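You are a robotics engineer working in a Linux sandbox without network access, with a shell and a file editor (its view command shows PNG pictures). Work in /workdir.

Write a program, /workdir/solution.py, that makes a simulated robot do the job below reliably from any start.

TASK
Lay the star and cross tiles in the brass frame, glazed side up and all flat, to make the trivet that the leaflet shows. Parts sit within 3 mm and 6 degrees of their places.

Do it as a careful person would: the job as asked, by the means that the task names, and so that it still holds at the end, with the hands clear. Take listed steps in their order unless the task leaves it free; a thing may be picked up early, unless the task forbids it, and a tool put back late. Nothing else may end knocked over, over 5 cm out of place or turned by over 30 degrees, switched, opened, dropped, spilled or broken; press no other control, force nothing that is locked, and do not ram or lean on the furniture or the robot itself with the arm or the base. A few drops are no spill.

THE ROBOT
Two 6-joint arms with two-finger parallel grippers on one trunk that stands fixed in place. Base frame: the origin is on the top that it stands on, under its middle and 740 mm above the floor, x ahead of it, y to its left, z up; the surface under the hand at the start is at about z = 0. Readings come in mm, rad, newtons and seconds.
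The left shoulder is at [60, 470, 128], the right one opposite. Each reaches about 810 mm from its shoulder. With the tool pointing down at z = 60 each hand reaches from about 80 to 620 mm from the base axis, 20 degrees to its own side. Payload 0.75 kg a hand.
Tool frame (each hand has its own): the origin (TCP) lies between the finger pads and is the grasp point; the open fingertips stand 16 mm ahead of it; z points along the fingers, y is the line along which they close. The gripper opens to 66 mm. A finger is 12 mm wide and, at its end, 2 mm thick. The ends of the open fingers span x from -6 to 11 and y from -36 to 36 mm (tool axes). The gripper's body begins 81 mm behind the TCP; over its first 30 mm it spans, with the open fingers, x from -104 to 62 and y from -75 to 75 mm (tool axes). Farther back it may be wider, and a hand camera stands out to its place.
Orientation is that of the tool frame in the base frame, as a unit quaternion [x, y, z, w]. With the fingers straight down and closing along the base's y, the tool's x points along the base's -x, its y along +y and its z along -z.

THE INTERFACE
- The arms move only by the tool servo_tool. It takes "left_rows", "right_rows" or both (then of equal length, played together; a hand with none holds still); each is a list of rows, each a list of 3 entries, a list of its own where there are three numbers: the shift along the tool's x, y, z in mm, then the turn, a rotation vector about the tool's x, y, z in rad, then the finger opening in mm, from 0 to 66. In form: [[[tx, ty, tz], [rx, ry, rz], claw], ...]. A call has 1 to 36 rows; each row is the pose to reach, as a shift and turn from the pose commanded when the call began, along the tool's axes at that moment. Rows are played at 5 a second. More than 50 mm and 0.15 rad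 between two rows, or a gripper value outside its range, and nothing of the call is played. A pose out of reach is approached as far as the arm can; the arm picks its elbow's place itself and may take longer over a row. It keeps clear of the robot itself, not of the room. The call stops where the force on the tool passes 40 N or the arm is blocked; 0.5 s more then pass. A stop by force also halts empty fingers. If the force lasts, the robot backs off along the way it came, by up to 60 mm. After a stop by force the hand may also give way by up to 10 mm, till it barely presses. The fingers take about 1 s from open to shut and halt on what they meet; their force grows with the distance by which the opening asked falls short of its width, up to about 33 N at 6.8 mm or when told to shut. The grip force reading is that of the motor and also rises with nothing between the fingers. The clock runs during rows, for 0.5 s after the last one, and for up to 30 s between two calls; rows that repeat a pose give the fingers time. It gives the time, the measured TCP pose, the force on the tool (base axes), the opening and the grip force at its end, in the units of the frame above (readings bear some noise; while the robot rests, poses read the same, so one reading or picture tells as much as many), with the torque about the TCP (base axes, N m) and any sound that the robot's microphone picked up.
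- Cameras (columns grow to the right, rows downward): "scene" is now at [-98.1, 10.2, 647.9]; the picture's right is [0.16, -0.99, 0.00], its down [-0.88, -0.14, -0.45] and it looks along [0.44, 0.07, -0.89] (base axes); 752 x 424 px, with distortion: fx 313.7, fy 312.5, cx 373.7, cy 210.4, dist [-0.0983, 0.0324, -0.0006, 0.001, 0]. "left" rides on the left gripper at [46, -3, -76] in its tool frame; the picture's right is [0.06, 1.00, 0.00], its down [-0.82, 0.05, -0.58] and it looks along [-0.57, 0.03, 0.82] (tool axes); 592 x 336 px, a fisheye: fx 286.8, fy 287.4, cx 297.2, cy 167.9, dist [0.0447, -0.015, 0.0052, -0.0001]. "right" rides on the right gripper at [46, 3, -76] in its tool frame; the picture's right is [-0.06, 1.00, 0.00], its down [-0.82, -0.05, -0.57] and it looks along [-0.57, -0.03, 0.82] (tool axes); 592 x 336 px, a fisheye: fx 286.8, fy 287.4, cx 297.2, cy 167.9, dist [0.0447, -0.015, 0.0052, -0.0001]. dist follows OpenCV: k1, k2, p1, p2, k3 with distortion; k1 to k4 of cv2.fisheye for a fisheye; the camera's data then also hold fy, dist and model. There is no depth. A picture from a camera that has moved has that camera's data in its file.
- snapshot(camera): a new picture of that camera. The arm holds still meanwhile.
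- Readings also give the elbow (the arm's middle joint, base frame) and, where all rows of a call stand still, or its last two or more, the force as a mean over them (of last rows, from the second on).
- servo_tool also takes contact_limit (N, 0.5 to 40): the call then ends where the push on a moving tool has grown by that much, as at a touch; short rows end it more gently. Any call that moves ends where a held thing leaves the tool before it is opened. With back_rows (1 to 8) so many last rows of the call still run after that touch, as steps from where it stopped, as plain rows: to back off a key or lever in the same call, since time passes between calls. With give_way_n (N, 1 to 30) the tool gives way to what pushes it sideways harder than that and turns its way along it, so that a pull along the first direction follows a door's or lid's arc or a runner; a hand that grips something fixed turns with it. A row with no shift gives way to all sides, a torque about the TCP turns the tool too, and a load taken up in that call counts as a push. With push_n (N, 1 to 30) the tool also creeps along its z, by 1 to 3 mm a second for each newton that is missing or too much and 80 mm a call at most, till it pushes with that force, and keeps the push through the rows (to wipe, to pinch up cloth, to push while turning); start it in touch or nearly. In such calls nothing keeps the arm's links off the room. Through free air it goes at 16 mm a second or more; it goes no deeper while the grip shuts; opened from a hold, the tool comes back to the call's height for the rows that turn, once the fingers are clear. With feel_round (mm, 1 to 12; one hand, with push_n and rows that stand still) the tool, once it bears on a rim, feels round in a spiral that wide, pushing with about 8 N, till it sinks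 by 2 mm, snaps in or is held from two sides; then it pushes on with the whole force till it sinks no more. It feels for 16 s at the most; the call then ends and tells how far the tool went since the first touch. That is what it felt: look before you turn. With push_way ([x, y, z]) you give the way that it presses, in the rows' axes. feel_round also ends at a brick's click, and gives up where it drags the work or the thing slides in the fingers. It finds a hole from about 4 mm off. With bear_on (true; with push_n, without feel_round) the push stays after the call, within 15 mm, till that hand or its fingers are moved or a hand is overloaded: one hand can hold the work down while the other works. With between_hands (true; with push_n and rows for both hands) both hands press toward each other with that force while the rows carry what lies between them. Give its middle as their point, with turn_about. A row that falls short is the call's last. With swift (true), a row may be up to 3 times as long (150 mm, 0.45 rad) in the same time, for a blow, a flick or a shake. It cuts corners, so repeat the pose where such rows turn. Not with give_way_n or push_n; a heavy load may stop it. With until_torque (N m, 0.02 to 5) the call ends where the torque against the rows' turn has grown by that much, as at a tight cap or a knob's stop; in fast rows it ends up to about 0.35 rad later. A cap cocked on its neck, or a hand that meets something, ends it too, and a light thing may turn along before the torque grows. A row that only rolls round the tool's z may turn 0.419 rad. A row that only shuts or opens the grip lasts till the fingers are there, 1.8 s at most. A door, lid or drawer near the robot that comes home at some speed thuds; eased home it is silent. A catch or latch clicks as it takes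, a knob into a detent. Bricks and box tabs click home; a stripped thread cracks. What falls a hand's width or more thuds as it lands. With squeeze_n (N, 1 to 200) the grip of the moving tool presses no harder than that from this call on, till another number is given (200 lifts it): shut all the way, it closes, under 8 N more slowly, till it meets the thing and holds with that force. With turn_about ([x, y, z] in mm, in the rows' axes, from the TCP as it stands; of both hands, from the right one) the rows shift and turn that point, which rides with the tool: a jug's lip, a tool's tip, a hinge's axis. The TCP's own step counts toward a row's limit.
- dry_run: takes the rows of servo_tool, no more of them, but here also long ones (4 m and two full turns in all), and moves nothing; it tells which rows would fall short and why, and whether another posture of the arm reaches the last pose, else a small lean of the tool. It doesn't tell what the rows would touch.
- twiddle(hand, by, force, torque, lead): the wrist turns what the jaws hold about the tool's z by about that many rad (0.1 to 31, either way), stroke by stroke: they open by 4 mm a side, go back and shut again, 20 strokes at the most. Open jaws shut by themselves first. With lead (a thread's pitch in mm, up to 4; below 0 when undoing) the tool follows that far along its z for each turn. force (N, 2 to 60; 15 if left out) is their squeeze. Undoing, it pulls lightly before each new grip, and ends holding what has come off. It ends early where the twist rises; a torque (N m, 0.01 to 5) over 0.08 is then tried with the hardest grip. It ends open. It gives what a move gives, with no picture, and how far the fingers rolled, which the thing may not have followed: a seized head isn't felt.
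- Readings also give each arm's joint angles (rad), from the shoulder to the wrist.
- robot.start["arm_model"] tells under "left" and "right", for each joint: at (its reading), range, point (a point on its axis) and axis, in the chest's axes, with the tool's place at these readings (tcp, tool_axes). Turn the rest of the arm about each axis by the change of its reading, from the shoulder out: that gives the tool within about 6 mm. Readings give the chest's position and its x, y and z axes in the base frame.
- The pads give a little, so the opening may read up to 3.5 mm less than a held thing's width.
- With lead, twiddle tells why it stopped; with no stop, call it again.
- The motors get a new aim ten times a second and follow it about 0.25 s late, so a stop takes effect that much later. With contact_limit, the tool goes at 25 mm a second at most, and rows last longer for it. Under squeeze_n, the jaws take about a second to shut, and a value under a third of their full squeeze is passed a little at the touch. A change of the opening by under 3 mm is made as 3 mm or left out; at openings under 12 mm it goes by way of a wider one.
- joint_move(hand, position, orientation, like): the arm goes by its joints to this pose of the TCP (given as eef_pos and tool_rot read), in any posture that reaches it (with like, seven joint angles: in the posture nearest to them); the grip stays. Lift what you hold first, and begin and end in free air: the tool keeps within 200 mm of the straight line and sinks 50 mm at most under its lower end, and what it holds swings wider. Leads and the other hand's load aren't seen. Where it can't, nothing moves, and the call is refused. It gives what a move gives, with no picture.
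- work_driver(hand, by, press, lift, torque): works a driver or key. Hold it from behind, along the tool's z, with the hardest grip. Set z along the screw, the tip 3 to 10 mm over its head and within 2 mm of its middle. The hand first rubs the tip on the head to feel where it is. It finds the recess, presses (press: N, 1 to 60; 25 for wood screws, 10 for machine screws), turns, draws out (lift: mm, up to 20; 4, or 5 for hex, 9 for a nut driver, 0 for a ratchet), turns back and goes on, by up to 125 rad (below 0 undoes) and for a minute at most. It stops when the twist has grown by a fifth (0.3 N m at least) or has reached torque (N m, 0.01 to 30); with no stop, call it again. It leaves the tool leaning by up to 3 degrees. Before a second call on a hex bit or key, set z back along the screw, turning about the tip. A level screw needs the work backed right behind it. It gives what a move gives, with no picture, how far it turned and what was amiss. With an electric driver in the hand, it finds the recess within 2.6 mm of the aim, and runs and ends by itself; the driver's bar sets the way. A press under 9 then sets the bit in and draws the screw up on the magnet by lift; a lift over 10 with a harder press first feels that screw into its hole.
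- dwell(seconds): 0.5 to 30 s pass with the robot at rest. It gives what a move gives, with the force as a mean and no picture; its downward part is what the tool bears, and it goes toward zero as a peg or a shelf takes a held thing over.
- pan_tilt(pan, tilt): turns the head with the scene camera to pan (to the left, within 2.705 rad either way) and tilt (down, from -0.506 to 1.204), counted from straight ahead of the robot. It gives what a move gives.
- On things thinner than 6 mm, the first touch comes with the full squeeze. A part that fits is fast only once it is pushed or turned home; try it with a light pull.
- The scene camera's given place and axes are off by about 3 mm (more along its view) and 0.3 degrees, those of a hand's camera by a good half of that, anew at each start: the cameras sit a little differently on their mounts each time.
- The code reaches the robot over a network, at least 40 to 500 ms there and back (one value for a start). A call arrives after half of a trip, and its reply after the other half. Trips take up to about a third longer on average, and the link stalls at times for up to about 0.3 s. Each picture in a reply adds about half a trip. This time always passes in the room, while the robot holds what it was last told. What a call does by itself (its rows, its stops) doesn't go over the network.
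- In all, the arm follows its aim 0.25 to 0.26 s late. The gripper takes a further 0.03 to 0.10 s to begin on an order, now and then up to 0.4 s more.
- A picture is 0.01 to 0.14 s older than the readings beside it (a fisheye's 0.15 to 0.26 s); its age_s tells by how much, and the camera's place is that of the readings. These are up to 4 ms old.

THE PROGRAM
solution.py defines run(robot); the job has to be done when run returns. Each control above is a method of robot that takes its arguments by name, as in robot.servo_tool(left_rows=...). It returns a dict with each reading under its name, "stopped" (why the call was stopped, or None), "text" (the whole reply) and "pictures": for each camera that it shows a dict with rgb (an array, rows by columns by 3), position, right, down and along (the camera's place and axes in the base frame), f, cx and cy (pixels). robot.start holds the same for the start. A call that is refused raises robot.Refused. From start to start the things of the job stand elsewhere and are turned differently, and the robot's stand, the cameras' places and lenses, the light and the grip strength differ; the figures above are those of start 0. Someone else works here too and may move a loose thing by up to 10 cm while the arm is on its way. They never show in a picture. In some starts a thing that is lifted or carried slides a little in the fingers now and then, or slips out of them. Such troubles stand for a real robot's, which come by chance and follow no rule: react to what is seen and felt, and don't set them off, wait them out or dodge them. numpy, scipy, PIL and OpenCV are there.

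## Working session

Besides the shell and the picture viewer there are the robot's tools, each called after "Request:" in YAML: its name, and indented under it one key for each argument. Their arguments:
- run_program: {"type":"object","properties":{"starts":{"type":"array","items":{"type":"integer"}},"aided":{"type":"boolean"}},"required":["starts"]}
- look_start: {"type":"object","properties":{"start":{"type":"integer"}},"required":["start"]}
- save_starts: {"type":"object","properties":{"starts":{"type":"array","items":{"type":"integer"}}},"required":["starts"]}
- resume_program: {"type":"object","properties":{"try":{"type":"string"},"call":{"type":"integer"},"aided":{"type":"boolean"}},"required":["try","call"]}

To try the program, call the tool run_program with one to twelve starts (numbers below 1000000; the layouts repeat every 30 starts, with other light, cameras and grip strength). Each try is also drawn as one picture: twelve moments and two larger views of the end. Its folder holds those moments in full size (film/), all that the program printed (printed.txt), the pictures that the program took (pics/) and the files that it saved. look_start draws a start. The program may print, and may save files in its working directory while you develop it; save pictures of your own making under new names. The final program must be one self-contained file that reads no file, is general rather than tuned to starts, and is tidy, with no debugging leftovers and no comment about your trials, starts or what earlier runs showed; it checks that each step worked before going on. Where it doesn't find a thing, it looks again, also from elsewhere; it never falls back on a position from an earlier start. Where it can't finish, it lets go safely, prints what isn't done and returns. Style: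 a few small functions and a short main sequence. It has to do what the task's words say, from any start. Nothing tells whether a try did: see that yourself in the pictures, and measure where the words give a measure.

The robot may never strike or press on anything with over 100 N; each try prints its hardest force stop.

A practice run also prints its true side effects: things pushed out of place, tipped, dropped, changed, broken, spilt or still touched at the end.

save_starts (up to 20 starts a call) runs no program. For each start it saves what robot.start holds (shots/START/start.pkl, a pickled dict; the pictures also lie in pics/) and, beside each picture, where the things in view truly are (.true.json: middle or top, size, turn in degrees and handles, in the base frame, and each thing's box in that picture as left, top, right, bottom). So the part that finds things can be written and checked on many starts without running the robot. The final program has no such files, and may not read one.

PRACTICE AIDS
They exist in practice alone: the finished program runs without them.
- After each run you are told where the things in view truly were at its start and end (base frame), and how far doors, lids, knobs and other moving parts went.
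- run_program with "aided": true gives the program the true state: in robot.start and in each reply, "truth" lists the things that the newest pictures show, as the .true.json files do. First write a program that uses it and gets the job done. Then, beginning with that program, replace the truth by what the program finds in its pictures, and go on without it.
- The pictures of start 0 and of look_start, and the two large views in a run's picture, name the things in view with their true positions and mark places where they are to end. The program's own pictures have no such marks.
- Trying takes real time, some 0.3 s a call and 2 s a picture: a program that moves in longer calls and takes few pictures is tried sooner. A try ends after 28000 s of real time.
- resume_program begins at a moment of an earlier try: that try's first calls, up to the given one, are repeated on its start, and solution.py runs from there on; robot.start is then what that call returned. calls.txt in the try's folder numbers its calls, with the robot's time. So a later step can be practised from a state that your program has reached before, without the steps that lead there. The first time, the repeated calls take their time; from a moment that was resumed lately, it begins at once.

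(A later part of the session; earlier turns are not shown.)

Request:
run_program:
  starts: [37]
  aided: true

```text
start 37: the program ran to its end; ended at 563 s after 253 calls; force stops 0; side effects: tv corner1 is still touched; picture: runs/031_start37/film.png
truly, at the start (base frame, mm): brass trivet frame middle [247.0, -11.0, 10.0], turned -88.0 degrees; black corner tile middle [423.0, 222.0, 16.0], turned 90.0 degrees; teal edge tile middle [422.0, 359.0, 10.0], turned -7.0 degrees; blue star tile middle [243.0, 342.0, 16.0], turned -90.0 degrees; black corner tile middle [221.0, -173.0, 16.0], turned 166.0 degrees; teal edge tile middle [407.0, -279.0, 15.0], turned 174.0 degrees; white star tile middle [328.0, 309.0, 16.0], turned 10.0 degrees; black corner tile middle [429.0, 282.0, 16.0], turned -116.0 degrees; teal edge tile middle [296.0, 125.0, 16.0], turned 148.0 degrees; blue star tile middle [182.0, -248.0, 16.0], turned 174.0 degrees; black corner tile middle [263.0, -130.0, 16.0], turned -151.0 degrees; teal edge tile middle [341.0, -413.0, 16.0], turned -87.0 degrees; white star tile middle [263.0, -393.0, 16.0], turned -118.0 degrees; yellow cross tile middle [194.0, 133.0, 16.0], turned 67.0 degrees; brown felt board middle [295.0, 245.0, 5.0], turned -90.0 degrees; red felt board middle [290.0, -278.0, 5.0], turned -86.0 degrees
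truly, at the end (base frame, mm): brass trivet frame middle [247.0, -11.0, 10.0], turned -88.0 degrees; black corner tile middle [195.0, 36.0, 16.0], turned -89.0 degrees; teal edge tile middle [422.0, 359.0, 10.0], turned -7.0 degrees; blue star tile middle [243.0, 342.0, 16.0], turned -90.0 degrees; black corner tile middle [300.0, -59.0, 21.0], turned 92.0 degrees; teal edge tile middle [407.0, -279.0, 15.0], turned 174.0 degrees; white star tile middle [328.0, 309.0, 16.0], turned 10.0 degrees; black corner tile middle [519.0, 388.0, 7.0], turned 90.0 degrees; teal edge tile middle [296.0, 125.0, 16.0], turned 148.0 degrees; blue star tile middle [184.0, -253.0, 16.0], turned 174.0 degrees; black corner tile middle [123.0, -202.0, 7.0], turned -118.0 degrees; teal edge tile middle [341.0, -413.0, 16.0], turned -87.0 degrees; white star tile middle [263.0, -393.0, 16.0], turned -118.0 degrees; yellow cross tile middle [247.0, -11.0, 16.0], turned 92.0 degrees; red felt board middle [290.0, -278.0, 5.0], turned -86.0 degrees; trivet leaflet middle [562.0, -6.0, 133.0], turned -90.0 degrees
TIME UP
```

```bash
cd /workdir; grep -E "TAKE|LAY|SETBACK|SET DOWN|BUG|grip 0|seat|reloc cross" runs/031_start37/trace.txt | awk '{$2="";print}' | cut -c1-125 | head -34
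```

```text
180  p21 TAKE right corner [ 264.9 -118.7 10.2] tilt 75 lean 90 w 14.0 open 28.0 cost -5.3
210  p28 grip 0 gap 12.7 force 32.7
213  p29 SET DOWN [ 100. -164. 21.8] lean 6 tile tilt 90
255  p34 TAKE left corner [431. 285.4 18.4] tilt 88 lean 90 w 14.0 open 28.0 cost -5.3
281  p38 grip 0 gap 12.7 force 32.9
284  p39 SET DOWN [532. 364. 22.] lean 0 tile tilt 89
332  p44 TAKE left corner [426. 225.8 17.7] tilt 90 lean 90 w 14.0 open 28.0 cost -2.8
354  p48 grip 0 gap 12.7 force 32.9
358  p49 SET DOWN [436. 460. 21.8] lean 0 tile tilt 89
403  p54 TAKE left cross [196.3 139.3 15. ] tilt 2 lean 8 w 18.3 open 32.3 cost 3.7
410  p55 reloc cross share 0.84 len 1273 moved [ 0.5 -0.5 -0.7] [ 0.5 -0.3 0.1] 0.9s
414  p56 reloc cross share 0.83 len 1157 moved [-0.5 -1. 0.3] [-0.1 0.3 -0.1] 0.3s
417  p57 reloc cross share 0.87 len 1204 moved [-0.1 -0.4 0.6] [-0.2 -0.3 -0.1] 0.3s
420  p58 reloc cross share 0.83 len 1283 moved [-0.4 -0.5 0. ] [-0. 0.3 0. ] 0.2s
421  p58 grip 0 gap 17.1 force 33.0
424  p59 reloc cross share 0.88 len 804 moved [-0.4 0.1 0.1] [ 0. -0.2 0.4] 0.2s
424  p59 LAY 0 held off [ 1.1 -0.2 1.2] [0.1 0.2 0.6]
429  p60 reloc cross share 0.79 len 800 moved [-0. -0. -0.1] [ 0. 0. -0.] 0.2s
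432  p61 reloc cross share 0.80 len 800 moved [-0. 0.1 0.1] [ 0.1 -0.1 -0. ] 0.2s
435  p62 reloc cross share 0.86 len 800 moved [-0. -0. -0.] [-0.1 0. -0. ] 0.1s
438  p63 reloc cross share 0.82 len 800 moved [-0. 0. 0.] [ 0.1 0. -0. ] 0.1s
441  p64 reloc cross share 0.87 len 800 moved [-0. -0. -0.] [-0. 0. -0.] 0.1s
444  p65 reloc cross share 0.83 len 799 moved [-0. -0. -0.] [-0. 0. -0.] 0.1s
451  p66 reloc cross face share 0.98 len 787 moved [ 0.6 -0.8 -0. ] [ 0.1 0. -0.4] 0.3s
451  p66 reloc cross face share 0.98 len 787 moved [ 0.6 -0.6 0.2] [ 0.5 0. -0.4] 0.2s
451  p66 seat 0 True [-0.8 -0.6 -0. ] [-0. -0.1 -0.4]
451  p66 TAKE left corner [445.9 488.7 5.2] tilt 1 lean 0 w 8.7 open 22.7 cost 0.0
474  p70 grip 0 gap 7.8 force 32.8
477  p71 LAY 4 held off [-2.1 0.2 1.1] [1.7 0.8 0.5]
500  p76 seat 4 True [ 1.6 -0.3 0. ] [ 0. -0. -1.5]
500  p76 TAKE right corner [ 221.1 -158.6 14.5] tilt 8 lean 0 w 8.7 open 22.7 cost 0.4
531  p80 grip 0 gap 7.4 force 33.0
534  p81 LAY 2 held off [ 1. -0.1 1.5] [-1.2 1.2 -0.4]
```

```bash
cd /workdir && ls && wc -l src/*.py && cat build.py
```

```text
build.py
ctx.py
dev.py
exp
kin.py
lays.py
lint.py
mont.py
old_paramfit.py
old_src_018
old_src_021
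old_src_026
old_src_027
pics
runs
shots
solution.py
src
start0
v
   86 src/a_geom.py
  223 src/b_shapes.py
  157 src/c_view.py
   88 src/d_find.py
  131 src/d_table.py
  148 src/e_arm.py
  324 src/f_plan.py
  560 src/g_job.py
 1717 total
import sys,glob
# usage: build.py [extra files appended]   -> solution.py
parts=sorted(glob.glob('/workdir/src/[a-y]_*.py'))+sys.argv[1:]
open('/workdir/solution.py','w').write(''.join(open(p).read() for p in parts))
print(len(open('/workdir/solution.py').readlines()),'lines')
```

```bash
cd /workdir && cat src/a_geom.py src/e_arm.py src/f_plan.py
```

```text
import collections
import contextlib
import copy
import functools
import itertools

import cv2
import numpy as np
from scipy.spatial.transform import Rotation
from scipy.stats import siegelslopes

X, Y, Z = np.eye(3)


class Setback(Exception):
    """A step didn't work, so things may not be where they were."""


# ---------------------------------------------------------------- poses (4 x 4, mm)

def unit(v):
    return v / (np.linalg.norm(v, axis=-1, keepdims=True) + 1e-9)


def pose(position=(0, 0, 0), rotation=None):
    T = np.eye(4)
    T[:3, 3] = position
    if rotation is not None:
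        T[:3, :3] = rotation
    return T


def shift(x=0.0, y=0.0, z=0.0):
    return pose((x, y, z))


def turn(axis, degrees):
    c, s = np.cos(np.radians(degrees)), np.sin(np.radians(degrees))
    x, y, z = axis
    skew = np.array([[0, -z, y], [z, 0, -x], [-y, x, 0]])
    return pose(rotation=c * np.eye(3) + s * skew + (1 - c) * np.outer(axis, axis))


def inv(T):
    return pose(-T[:3, :3].T @ T[:3, 3], T[:3, :3].T)


def apply(T, points):
    return points @ T[:3, :3].T + T[:3, 3]


def rotvec(T):
    return cv2.Rodrigues(np.ascontiguousarray(T[:3, :3]))[0].ravel()


def twist(step):
    """The pose for a shift and a rotation vector."""
    return pose(step[:3], cv2.Rodrigues(np.array(step[3:], float))[0])


def untwist(T):
    return np.r_[T[:3, 3], rotvec(T)]


def angle(T):
    return np.degrees(np.arccos(np.clip((np.trace(T[:3, :3]) - 1) / 2, -1, 1)))


def distance(A, B):
    return np.linalg.norm(A[:3, 3] - B[:3, 3])


def tilt(T):
    return np.degrees(np.arccos(np.clip(T[2, 2], -1, 1)))


def heading(T):
    return np.degrees(np.arctan2(T[1, 0] - T[0, 1], T[0, 0] + T[1, 1]))


def above(T, height):
    return shift(z=height) @ T


def wrap(degrees, period=360):
    return (degrees + period / 2) % period - period / 2


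# ---------------------------------------------------------------- the arms

DOWN = pose(rotation=np.diag([-1.0, 1.0, -1.0]))
OPEN = 66.0
UPPER, FORE, HAND = np.array([60.0, 0, 300]), 300.0, 199.75
STRETCH = 600.0                 # how far the wrist gets from the shoulder
RANGES = np.array([(-2.95, 2.95), (-1.7, 1.18), (0.42, 3.03), (-2.95, 2.95), (0.2, 2.16), (-3.0, 3.0)]).T
SPARE = np.array([0.1, 0.06, 0.27, 0.1, 0.12, 0.12])       # of the ranges, kept for corrections


def tip(tool):
    return apply(tool, TIP)


class Arm:
    """One arm with the camera on its hand. Poses are those of its readings."""

    def __init__(self, robot, name):
        self.robot, self.name, self.opening = robot, name, OPEN
        self.shoulder = np.array([60, 470 if name == "left" else -470, 127.9])
        self.home = shift(300, self.shoulder[1], 290) @ DOWN
        self.read(robot.start)
        self.aim, self.way, self.sure = self.tool, np.ones(6), False
        self.frame = None                       # the frame's pose as this arm last saw it
        self.held = None                        # the tile in the fingers, in the tool frame
        view = View(robot.start["pictures"][name])
        view.place = inv(self.tool) @ view.place
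        fingers = fit(view, Fingers(self.gap), np.eye(4), (16, 12, 8, 5, 3, 2, 2),
                      slack=(2, 2, 2, 0.002, 0.002, 0.002))
        self.mount = inv(fingers) @ view.place

    def read(self, reply):
        self.tool = pose(reply[self.name + "_eef_pos"], Rotation.from_quat(reply[self.name + "_tool_rot"]).as_matrix())
        self.gap, self.joints = reply[self.name + "_finger_gap"], list(reply[self.name + "_joint angles"])
        self.lift, self.time = reply[self.name + "_ft_force"][2], reply["time_s"]

    def look(self):
        view = View(self.robot.snapshot(camera=self.name)["pictures"][self.name], self.tool @ self.mount)
        return covered(view, [apply(self.tool, hull) for hull in Fingers(self.gap).hulls])

    def elbow(self, angles):
        return pose(self.shoulder) @ turn(Z, np.degrees(angles[0])) @ turn(Y, np.degrees(angles[1])) @ pose(UPPER)

    def forward(self, angles):
        elbow, roll, pitch, spin = np.degrees(angles[2:])
        return (self.elbow(angles) @ turn(Y, elbow) @ shift(z=FORE)
                @ turn(Z, roll) @ turn(Y, pitch) @ turn(Z, spin) @ shift(z=HAND))

    def angles(self, T):
        wrist = apply(T, -HAND * Z) - self.shoulder
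        upper, span = np.linalg.norm(UPPER), np.linalg.norm(wrist)
        crank = np.arctan2(UPPER[0], UPPER[2])
        raised = np.arccos(np.clip((upper ** 2 + span ** 2 - FORE ** 2) / (2 * upper * span), -1, 1))
        bent = np.arccos(np.clip((span ** 2 - upper ** 2 - FORE ** 2) / (2 * upper * FORE), -1, 1))
        waist, shoulder = np.arctan2(wrist[1], wrist[0]), np.arccos(wrist[2] / span) - raised - crank
        M = inv(turn(Z, np.degrees(waist)) @ turn(Y, np.degrees(shoulder + bent + crank))) @ T
        return np.array([waist, shoulder, bent + crank, np.arctan2(M[1, 2], M[0, 2]),
                         np.arccos(np.clip(M[2, 2], -1, 1)), np.arctan2(M[2, 1], -M[2, 0])])

    def reaches(self, T, spare=0):
        angles = self.angles(T)
        return bool(np.all((RANGES[0] + spare < angles) & (angles < RANGES[1] - spare)))

    def drawn_in(self, T):
        """The pose, moved toward the shoulder where the outstretched arm would fall short of it."""
        x, y, z = apply(T, -HAND * Z) - self.shoulder
        return pose(np.array([x, y, 0]) * min(0, np.sqrt((STRETCH ** 2 - z ** 2) / (x ** 2 + y ** 2)) - 1)) @ T

    def lead(self, T, way):
        """How far the joints' aims must be ahead to make up for weight and friction, as each falls or rises."""
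        out = np.linalg.norm((apply(T, -HAND * Z) - self.shoulder)[:2])
        return np.where(way < 0, (-2, -0.07 * out, -17, -3, -4, -2), (1.5, -0.011 * out, -1, 3, 4, 2)) / 1000

    def line(self, start, end, count):
        """Poses on the straight way between two, with a soft start and stop."""
        first, last = self.angles(start), self.angles(end)
        shares = (1 - np.cos(np.linspace(0, np.pi, count + 1))) / 2
        return [pose(start[:3, 3] + share * (end - start)[:3, 3], self.forward(first + share * (last - first))[:3, :3])
                for share in shares]

    def play(self, aims):
        for first in range(0, len(aims), 36):
            steps = [untwist(inv(self.aim) @ aim) for aim in aims[first:first + 36]]
            rows = [[step[:3].tolist(), step[3:].tolist(), float(self.opening)] for step in steps]
            reply = self.robot.servo_tool(**{self.name + "_rows": rows})
            self.read(reply)
            self.aim = aims[first + len(rows) - 1]
            trouble = reply["stopped"] or next((key for key in reply if "out of reach" in key), None)
            if trouble:
                self.lose_aim(trouble)

    def lose_aim(self, trouble):
        self.aim, self.sure = self.tool, False
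        raise Setback(f"the {self.name} arm didn't get there: {trouble}")

    def glide(self, T):
        """Goes straight to T. Over a short way, a joint that keeps its direction keeps the lead that it has."""
        T = self.drawn_in(T)
        start, far = self.angles(self.tool), distance(self.tool, T)
        change, present = self.angles(T) - start, self.angles(self.aim) - start
        way = np.where(np.abs(change) > 0.0015, np.sign(change), self.way)
        extra = np.where((way == self.way) & (far < 30), present - self.lead(self.tool, way), 0)
        count = int(max(3 + 1.1 * np.sqrt(far), 13 * np.abs(change[3:]).max(), angle(inv(self.tool) @ T) / 4.6))
        aims = [self.forward(np.clip(self.angles(at) + self.lead(at, way) + extra, *RANGES))
                for at in self.line(self.tool, T, count)]
        self.way = way
        self.play(evened([self.aim] + aims + aims[-1:]))
        if self.sure and (distance(self.tool, T) > 22 or angle(inv(self.tool) @ T) > 6):
            self.lose_aim("it came to rest far off")

    def push(self, by):
        """Moves the aim on slowly, whatever holds the hand back."""
        count = 2 + int(np.linalg.norm(by) / 3)
        self.play([pose(by * min(1, (k + 1) / count)) @ self.aim for k in range(count + 1)])

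    def touch_down(self):
        """Sinks in small steps till what the hand holds bears on something."""
        free = self.lift
        for _ in range(6):
            self.push(-3 * Z)
            if self.lift > free + 6:
                return

    def grip(self, opening):
        rows = 2 + int(abs(opening - self.gap) / 12)
        self.opening = opening
        self.play([self.aim] * rows)

    def regain_aim(self):
        """After a stop the robot's aim isn't known; a move by the joints sets it, where there is room for one."""
        here, quaternion = self.tool, Rotation.from_matrix(self.tool[:3, :3]).as_quat().tolist()
        if not self.sure:
            with contextlib.suppress(self.robot.Refused):
                self.read(self.robot.joint_move(hand=self.name, position=here[:3, 3].tolist(), orientation=quaternion,
                                                like=self.joints))
                self.aim, self.sure = here, True


def evened(poses):
    """The poses after the first, with more between those that are too far apart for one row."""
    rows = []
    for start, end in zip(poses, poses[1:]):
        step = untwist(inv(start) @ end)
        count = 1 + int(max(np.linalg.norm(step[:3]) / 45, np.linalg.norm(step[3:]) / 0.14))
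        rows += [start @ twist(step * (k + 1) / count) for k in range(count)]
    return rows


# ---------------------------------------------------------------- grips and places

CRUISE = 75                     # the fingertips' height on the way
NEAR = 60                       # how far they stay back for a close look
DETOUR = 30                     # the cost of setting a tile down and taking it anew
BEYOND = 80                     # that of a place beyond the reach of the arm that has its tile
DEPTH = 5.0                     # how far the fingertips reach under the glazed face
HOLDS = {                       # where on a tile they close: x, y, the hand's heading, width, how awkward
    CORNER: [(8.3, -4.83, 0, 8.7, 0), (-4.83, 8.3, 90, 8.7, 0), (9.2, -4.83, 180, 8.7, 5), (-4.83, 9.2, 270, 8.7, 5)],
    EDGE: [(0, 8.3, 90, 18.3, 0), (0, 9.2, 270, 18.3, 3), (18, -4.83, 0, 8.7, 4), (-18, -4.83, 180, 8.7, 4)],
    BLUE_STAR: [(0, 0, 22.5 + 45 * k, 54, 0) for k in range(8)],
    WHITE_STAR: [(0, 0, 22.5 + 45 * k, 54, 0) for k in range(8)],
    CROSS: [(0, 0, 45 + 90 * k, 39, 0) for k in range(4)]
    + [(-17.5, 0, 0, 18.3, 3), (0, -17.5, 90, 18.3, 3), (17.5, 0, 180, 18.3, 3), (0, 17.5, 270, 18.3, 3)]}
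PINCHES = tuple((6.5, 6.5, yaw, 45, DETOUR) for yaw in range(0, 360, 15))     # a corner tile may turn in these
BODY = np.array([(x, y, z, 0) for x in (-104, -50, 0, 62) for y in (-75, -25, 25, 75) for z in (-81, -111)]
                + [(0, 0, z, 50) for z in (-160, -200)])       # the gripper and wrist as balls: place, radius
UPPER_ARM = np.array([(-60, 0, -z, 25 if z else 35) for z in range(0, 200, 40)])     # likewise, from the elbow
WARDS = np.array([(-2, 36, -77, 160), (-2, -36, -77, 160), (3, 37, 4, 127), (3, -37, 4, 127),
                  (112, 0, -75, 74), (-130, 0, -131, 132)])     # the balls that an arm keeps off its own foot

Grip = collections.namedtuple("Grip", "arm piece tool width opening cost")     # tool: in the tile's frame


def hand_at(point, yaw, lean=0):
    """The tool's pose with the fingertips at a point, leaning about the line along which they close."""
    return pose(point) @ turn(Z, yaw) @ turn(Y, lean) @ DOWN @ pose(-TIP)


def backed(tool, by):
    return tool @ shift(z=-by)


def cruising(tool):
    return above(tool, max(0, CRUISE - tip(tool)[2]))


def pattern(frame, leaflet):
    """The thirteen places in the frame, in the leaflet's order, with the blue stars on the diagonal that it shows."""
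    upright = 90 * round((heading(leaflet) - heading(frame)) / 90)
    turns = [turn(Z, upright + 90 * k) for k in range(4)]
    wall = LEG - PITCH
    places = ([(CORNER, T @ shift(wall, wall)) for T in turns] + [(EDGE, T @ shift(0, wall)) for T in turns]
              + [(kind, T @ shift(PITCH / 2, -PITCH / 2)) for kind, pair in
                 ((BLUE_STAR, turns[::2]), (WHITE_STAR, turns[1::2])) for T in pair] + [(CROSS, np.eye(4))])
    return [Piece(kind, T @ shift(z=THICK / 2)) for kind, T in places]


def alike(place):
    """The poses in which a tile fills this place."""
    return [place.pose @ turn(Z, 360 * k / place.kind.folds) for k in range(place.kind.folds)]


@functools.cache
def flat_grips(kind, leans, more=(), face=0, depth=DEPTH):
    """Grips across a tile, from the glazed side or, with face 180, from the other. Leaning fingers turn it in a notch."""
    grips = []
    for (x, y, yaw, width, cost), lean in itertools.product([*HOLDS[kind], *more], leans):
        tool = shift(x, y) @ turn(Z, yaw) @ turn(X, face) @ hand_at(Z * (THICK - depth) / 2, 0, lean) @ shift(z=depth / 2)
        if kind.clearance(apply(tool, finger_points(width + 8))).min() > -0.25:
            grips.append((tool, width, cost + (lean / (6 if width > 30 and kind.folds > 1 else 12)) ** 2))
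    return grips


def upright_grips(piece):
    """Grips by both faces for a tile that stands on an edge; near its middle if there is room."""
    up = unit(piece.pose[2, :3] * (1, 1, 0))
    foot = (piece.kind.corners @ up).min()
    spots = ([(-4.83, -4.83), (10, -4.83), (-4.83, 10), (17.5, -4.83), (-4.83, 17.5)] if piece.kind is CORNER
             else [(0, 9), (0, -2), (0, 17.5)])
    for spot, side, lean in itertools.product(np.c_[spots, np.zeros(len(spots))], (-1, 1), (0, -15, 15)):
        height = spot @ up - foot
        if height > 15:
            level = pose(spot, np.c_[np.cross(side * Z, up), side * Z, up])
            cost = (lean / 12) ** 2 - height / 10 + 5 * (spot.max() > 15)
            yield level @ hand_at(-Z * min(5, height - 13), 0, lean), THICK, cost


def grips_for(piece, rough):
    """The grips for a tile as it lies; rough ones will do for moving it, but not for laying it."""
    lying = tilt(piece.pose)
    if lying < 50 and rough:
        return flat_grips(piece.kind, range(-64, 65, 8), PINCHES if piece.kind is CORNER else ())
    if lying < 50:
        return flat_grips(piece.kind, range(-40, 41, 8))
    if lying < 130:
        return upright_grips(piece)
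    return flat_grips(piece.kind, (-42, -33, 33, 42), face=180, depth=9)


def on_frame(frame, piece, margin):
    """Whether a tile reaches into the frame, or stands so near it that the rim is in a finger's way."""
    margin += 30 if 50 < tilt(piece.pose) < 130 else 0
    return np.abs(apply(inv(frame), piece.slices()[0])[:, :2]).max(1).min() < 68 + margin


def in_hand(grip):
    return Piece(grip.piece.kind, inv(grip.tool))


def stance(held):
    """The cost and the hand's pose over level ground that leave a held tile steadiest and nearest to glaze up."""
    ways = []
    for lean in range(-48, 49, 3):
        tool = hand_at((0, 0, 0), 0, lean)
        tool = above(tool, -apply(tool @ held.pose, held.kind.corners)[:, 2].min())
        T = tool @ held.pose
        fits = apply(tool, BODY[BODY[:, 3] == 0, :3])[:, 2].min() > 13 and tip(tool)[2] > 2
        ways.append((tilt(T) / 3 + T[2, 3] + abs(lean) / 20 + (0 if fits else 100), tool))
    return min(ways, key=first)


def nearest(arms, point):
    return min(arms, key=lambda arm: np.linalg.norm(point - arm.shoulder))


def first(way):
    return way[0]


class Scene:
    """Where things are, and where a hand can be among them."""

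    def __init__(self):
        self.table = self.frame = None
        self.loose = []                         # tiles that wait, in the base frame
        self.laid = {}                          # for each filled place its tile, in the brass frame's own
        self.strays = []                        # tiles that lie in or on it out of place, likewise
        self.failures = []                      # poses of a hand after which something went wrong

    def frame_for(self, arm):
        return self.frame if arm.frame is None else arm.frame

    def in_frame(self, frame):
        return [piece.moved(frame) for piece in [*self.laid.values(), *self.strays]]

    def neighbours(self, place):
        return [other for other in self.laid if other is not place and distance(other.pose, place.pose) < 68]

    def offset(self, place):
        """How a laid tile lies in its place."""
        return min((inv(T) @ self.laid[place].pose for T in alike(place)), key=angle)

    def aim_for(self, place):
        """The shift from a place to where its tile goes in best: toward the walls, or between its neighbours."""
        if place.kind.folds == 1:
            return pose(place.pose[:3, :3] @ ((-1, -1, 0) if place.kind is CORNER else (0, -0.3, 0)))
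        offsets = [self.laid[other].pose[:3, 3] - other.pose[:3, 3] for other in self.neighbours(place)] + [0 * Z]
        return pose((np.max(offsets, 0) + np.min(offsets, 0)) * (0.3, 0.3, 0))

    def room(self, arm, tool):
        """How far the hand and the arm stay from the leaflet, the robot's feet and the work."""
        elbow, wrist = arm.elbow(arm.angles(tool)), apply(tool, -HAND * Z)
        points = np.vstack([apply(tool, BODY[:, :3]), apply(tool, finger_points(OPEN)[::6]),
                            np.linspace(elbow[:3, 3], wrist, 7), apply(elbow, UPPER_ARM[:, :3])])
        radii = np.r_[BODY[:, 3], np.zeros(10), 42, 35, np.full(5, 30), UPPER_ARM[:, 3]]
        u, v, z = apply(inv(self.table.leaflet), points).T
        profile = np.max([0.49 * z - 0.87 * u - 5, 0.99 * u + 0.14 * z - 188, z - 265, 0 * z], 0)
        leaflet = np.hypot(profile, np.maximum(0, np.abs(v) - 213))
        pole = np.linalg.norm(points[:, :2], axis=1) - 45
        body, wards = points[:len(BODY)], apply(tool, WARDS[:, :3])
        foot = np.hypot(np.linalg.norm((wards - arm.shoulder - 7 * X)[:, :2], axis=1), np.maximum(0, wards[:, 2] - 23))
        work = body[:, 2] - np.where(self.table.room_at(body) > 20, 0, 22)
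        return min((np.minimum(leaflet, pole) - radii).min(), (foot - WARDS[:, 3]).min() + 12, (work - BODY[:, 3]).min())

    def strain(self, arm, *tools):
        """How awkward these poses are for an arm; infinite where one is out of reach or in something's way."""
        if not all(arm.reaches(tool, SPARE) for tool in tools):
            return np.inf
        room, angles = min(self.room(arm, tool) for tool in tools), arm.angles(tools[0])
        if room < 12:
            return np.inf
        failed = sum(np.exp(-(angle(inv(tool) @ failure) / 20) ** 2) for tool in tools for failure in self.failures
                     if distance(tool, failure) < 30)
        return (4 * max(0, 1.4 - angles[2], angles[2] - 2.3) + 0.15 * abs(angles[5]) + (max(0, 40 - room) / 12) ** 2
                + 6 * failed)

    def finger_room(self, points, frame, but=None):
        """How far points stay from the frame and the tiles."""
        inside = apply(inv(frame), points)
        out = np.abs(inside[:, :2]).max(1)
        rim = np.maximum(np.abs(out - 73.5) - 6, inside[:, 2] - RIM)
        near = [piece for piece in self.loose + self.in_frame(frame)
                if piece is not but and np.linalg.norm(piece.middle() - points[0]) < 110]
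        return min([rim.min()] + [piece.clearance(points).min() for piece in near])

    def grips(self, arms, piece, rough=True):
        """Every way in which one of the arms can take a tile."""
        ground = apply(piece.pose, piece.kind.corners)[:, 2].min()
        for (tool, width, cost), arm in itertools.product(grips_for(piece, rough), arms):
            at = piece.pose @ tool
            cost += self.strain(arm, at, cruising(backed(at, 25))) + ((180 - tilt(at)) / 20) ** 2
            for spare, penalty in ((14, 0), (8, 3)) if cost < np.inf else ():
                points = apply(at, finger_points(min(OPEN, width + spare)))
                room = min(self.finger_room(points, self.frame_for(arm), piece), piece.clearance(points).min() + 1,
                           points[:, 2].min() - ground)
                if room > 0.5:
                    yield Grip(arm, piece, tool, width, min(OPEN, width + spare), cost + penalty + 2 * max(0, 3 - room))
                    break

    def seat_strain(self, arm, tool):
        return self.strain(arm, tool, above(tool, 25), cruising(backed(tool, 25)))

    def placing(self, grip, place):
        """The cost of the easiest way to bring a tile in this grip to a place, and its pose there."""
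        frame = self.frame_for(grip.arm)
        return min([(self.seat_strain(grip.arm, frame @ T @ grip.tool), T) for T in alike(place)], key=first)

    def effort(self, arm, place, way=0 * Z):
        """The least cost of filling a place with an arm, if the frame were slid some way."""
        seat = pose(way) @ self.frame_for(arm) @ place.pose
        return min(cost + self.seat_strain(arm, seat @ tool) for tool, _, cost in grips_for(place, False))

    def viewpoint(self, points, height, around=0, slant=0, touching=()):
        """The arm and pose for looking at a point, given for each arm, turned round it and slanting toward the camera.

        The fingertips have to be able to go on to each of touching, counted from the point."""
        ways, leans = [], [(lean, 0) for lean in range(-12, 49, 6)] + list(itertools.product((18, 30, 42), (-45, 45)))
        for (arm, point), swing, (lean, veer) in itertools.product(points.items(), (0, -50, 50, -100, 100, 160), leans):
            x, y, _ = point - arm.shoulder
            there = (pose(point) @ turn(Z, np.degrees(np.arctan2(y, x)) + veer) @ turn(Y, -lean)
                     @ turn(Z, wrap(around + swing - veer)) @ hand_at((0, 0, 0), 0, -slant) @ shift(6))
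            tool = backed(there, height)
            cost = self.strain(arm, *(pose(way) @ there for way in touching), tool) + abs(lean) / 6 + abs(swing) / 25
            ways.append((cost + distance(arm.tool, tool) / 400, arm, tool))
        cost, arm, tool = min(ways, key=first)
        return (arm, tool) if cost < np.inf else (None, None)

    def frame_view(self, arms, point, height, *side, touching=()):
        return self.viewpoint({arm: apply(self.frame_for(arm), point) for arm in arms}, height, *side, touching=touching)

    def route(self, arm, goal):
        """The stops on a way to a pose that keeps clear of the leaflet and the robot's feet."""
        back = pose(-100 * self.table.leaflet[:3, 0] + 30 * Z)

        def merit(stops):
            poses = [at for start, end in zip([arm.tool] + stops, stops) for at in arm.line(start, end, 10)]
            if not all(arm.reaches(at) for at in poses):
                return -np.inf
            return min(20, *(self.room(arm, at) for at in poses)) - 3 * len(stops)

        return max(([goal], [back @ arm.tool, goal], [back @ goal, goal], [back @ arm.tool, back @ goal, goal],
                    [arm.home, goal]), key=merit)

    def plan(self, arms, places):
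        """The easiest way to fill these places: for each, the easiest first, a cost, it, a tile and a grip or None."""
        pieces, ways = [piece for piece in self.loose if piece.kind is places[0].kind], {}
        for piece in pieces:
            grips = list(self.grips(arms, piece, rough=False))
            for place in places:
                detour = min(DETOUR + self.effort(nearest(arms, piece.middle()), place), BEYOND)
                cost, grip = min([(detour, None)] + [(grip.cost + self.placing(grip, place)[0], grip) for grip in grips],
                                 key=first)
                ways[piece, place] = cost, place, piece, grip
        plans = [[ways[pair] for pair in zip(order, places)] for order in itertools.permutations(pieces, len(places))]
        return sorted(min(plans, key=lambda plan: sum(map(first, plan))), key=first)

    def cramped(self, arms, plan):
        """Whether the frame has to be moved for a plan, and still can be. Behind the easel, tiles can't change hands."""
        cost, place = plan[-1][:2]
        behind = self.table.leaflet[0, 0] < 0
        return cost >= BEYOND and place.kind.folds == 1 and (behind or min(self.effort(arm, place) for arm in arms) > cost)

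    def unease(self, arms, empty, way=0 * Z):
        """What it would cost to fill these places, the earlier ones above all, with the frame slid some way."""
        total = 0
        for rank, (kind, places) in enumerate(itertools.groupby(empty, lambda place: place.kind)):
            hands = [nearest(arms, piece.middle()) for piece in self.loose if piece.kind is kind]
            costs = [{arm: min(self.effort(arm, place, way), BEYOND) for arm in set(hands)} for place in places]
            total += min(sum(cost[arm] for cost, arm in zip(costs, order))
                         for order in itertools.permutations(hands, len(costs))) * (1 if rank else 3)
        return total

    def swept(self, way):
        """How much the frame would run into on a way."""
        rim = apply(self.frame, BRIM)
        return self.table.taken[region(np.r_[rim, rim + way])].sum()

    def best_slide(self, arms, empty):
        """The way over free cloth that brings the frame best into reach, even if it ends a little off."""
        ways = np.dstack(np.meshgrid(np.arange(-220.0, 101, 10), np.arange(-60, 61, 10), 0))
        costs = np.array([[self.unease(arms, empty, way) + area / 2 if area < 400 else 1500
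                           for way, area in zip(line, map(self.swept, line))] for line in ways])
        costs = cv2.GaussianBlur(costs.astype(float), (3, 3), 0.5) + np.linalg.norm(ways, axis=2) / 4 + 15 * ways.any(2)
        return ways.reshape(-1, 3)[costs.argmin()]

    def hook(self, way):
        """Where in the frame the fingertips come down to draw it some way, and where they go from there."""
        spot = max(np.c_[square(38), (5, 5, 5, 5)], key=lambda spot: way @ self.frame[:3, :3] @ spot)
        return spot, (0 * Z, way + 25 * unit(way))

    def next_draw(self, arms, slide):
        """The arm and way for the next part of a slide, if any. An arm is stiff only along the line to its shoulder."""
        draws = [(np.linalg.norm(slide), None)]
        for arm, most in itertools.product(arms, (36, 12)):
            line = unit((arm.shoulder - self.frame[:3, 3]) * (1, 1, 0))
            way = np.clip(slide @ line, -most, most) * line
            spot, touching = self.hook(way)
            if np.linalg.norm(way) > 5 and self.frame_view([arm], spot, NEAR, touching=touching)[0]:
                draws.append((np.linalg.norm(slide - way) + self.swept(way) / 20, (arm, way)))
        return min(draws, key=first)[1]

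    def placers(self, arm, piece, place):
        """An arm's few best grips for laying a tile in a place, wherever it is taken from."""
        grips = [Grip(arm, piece, tool, width, OPEN, cost) for tool, width, cost in grips_for(piece, False)]
        return sorted((grip._replace(cost=grip.cost + self.placing(grip, place)[0]) for grip in grips),
                      key=lambda grip: grip.cost)[:3]

    def free_spot(self, arm, held, near, table, placers=()):
        """The cost and the hand's pose for setting a tile down on bare cloth, where one of the placers can take it."""
        cost, standing = stance(held)
        need = 58 if tilt(standing @ held.pose) > 50 else 36 if held.kind is CORNER else 50
        spots = GRID[::12, ::12].reshape(-1, 2)
        ways = [(np.inf, None)]
        for spot in spots[table.room_at(spots) > need]:
            for yaw in range(0, 360, 30):
                tool = shift(*spot) @ turn(Z, yaw) @ standing
                effort = cost + self.strain(arm, tool, cruising(tool)) + np.linalg.norm(spot - near[:2]) / 150
                if placers and effort < np.inf:
                    effort += min(grip.cost + self.strain(grip.arm, tool @ held.pose @ grip.tool) for grip in placers)
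                ways.append((effort, tool))
        return min(ways, key=first)
```

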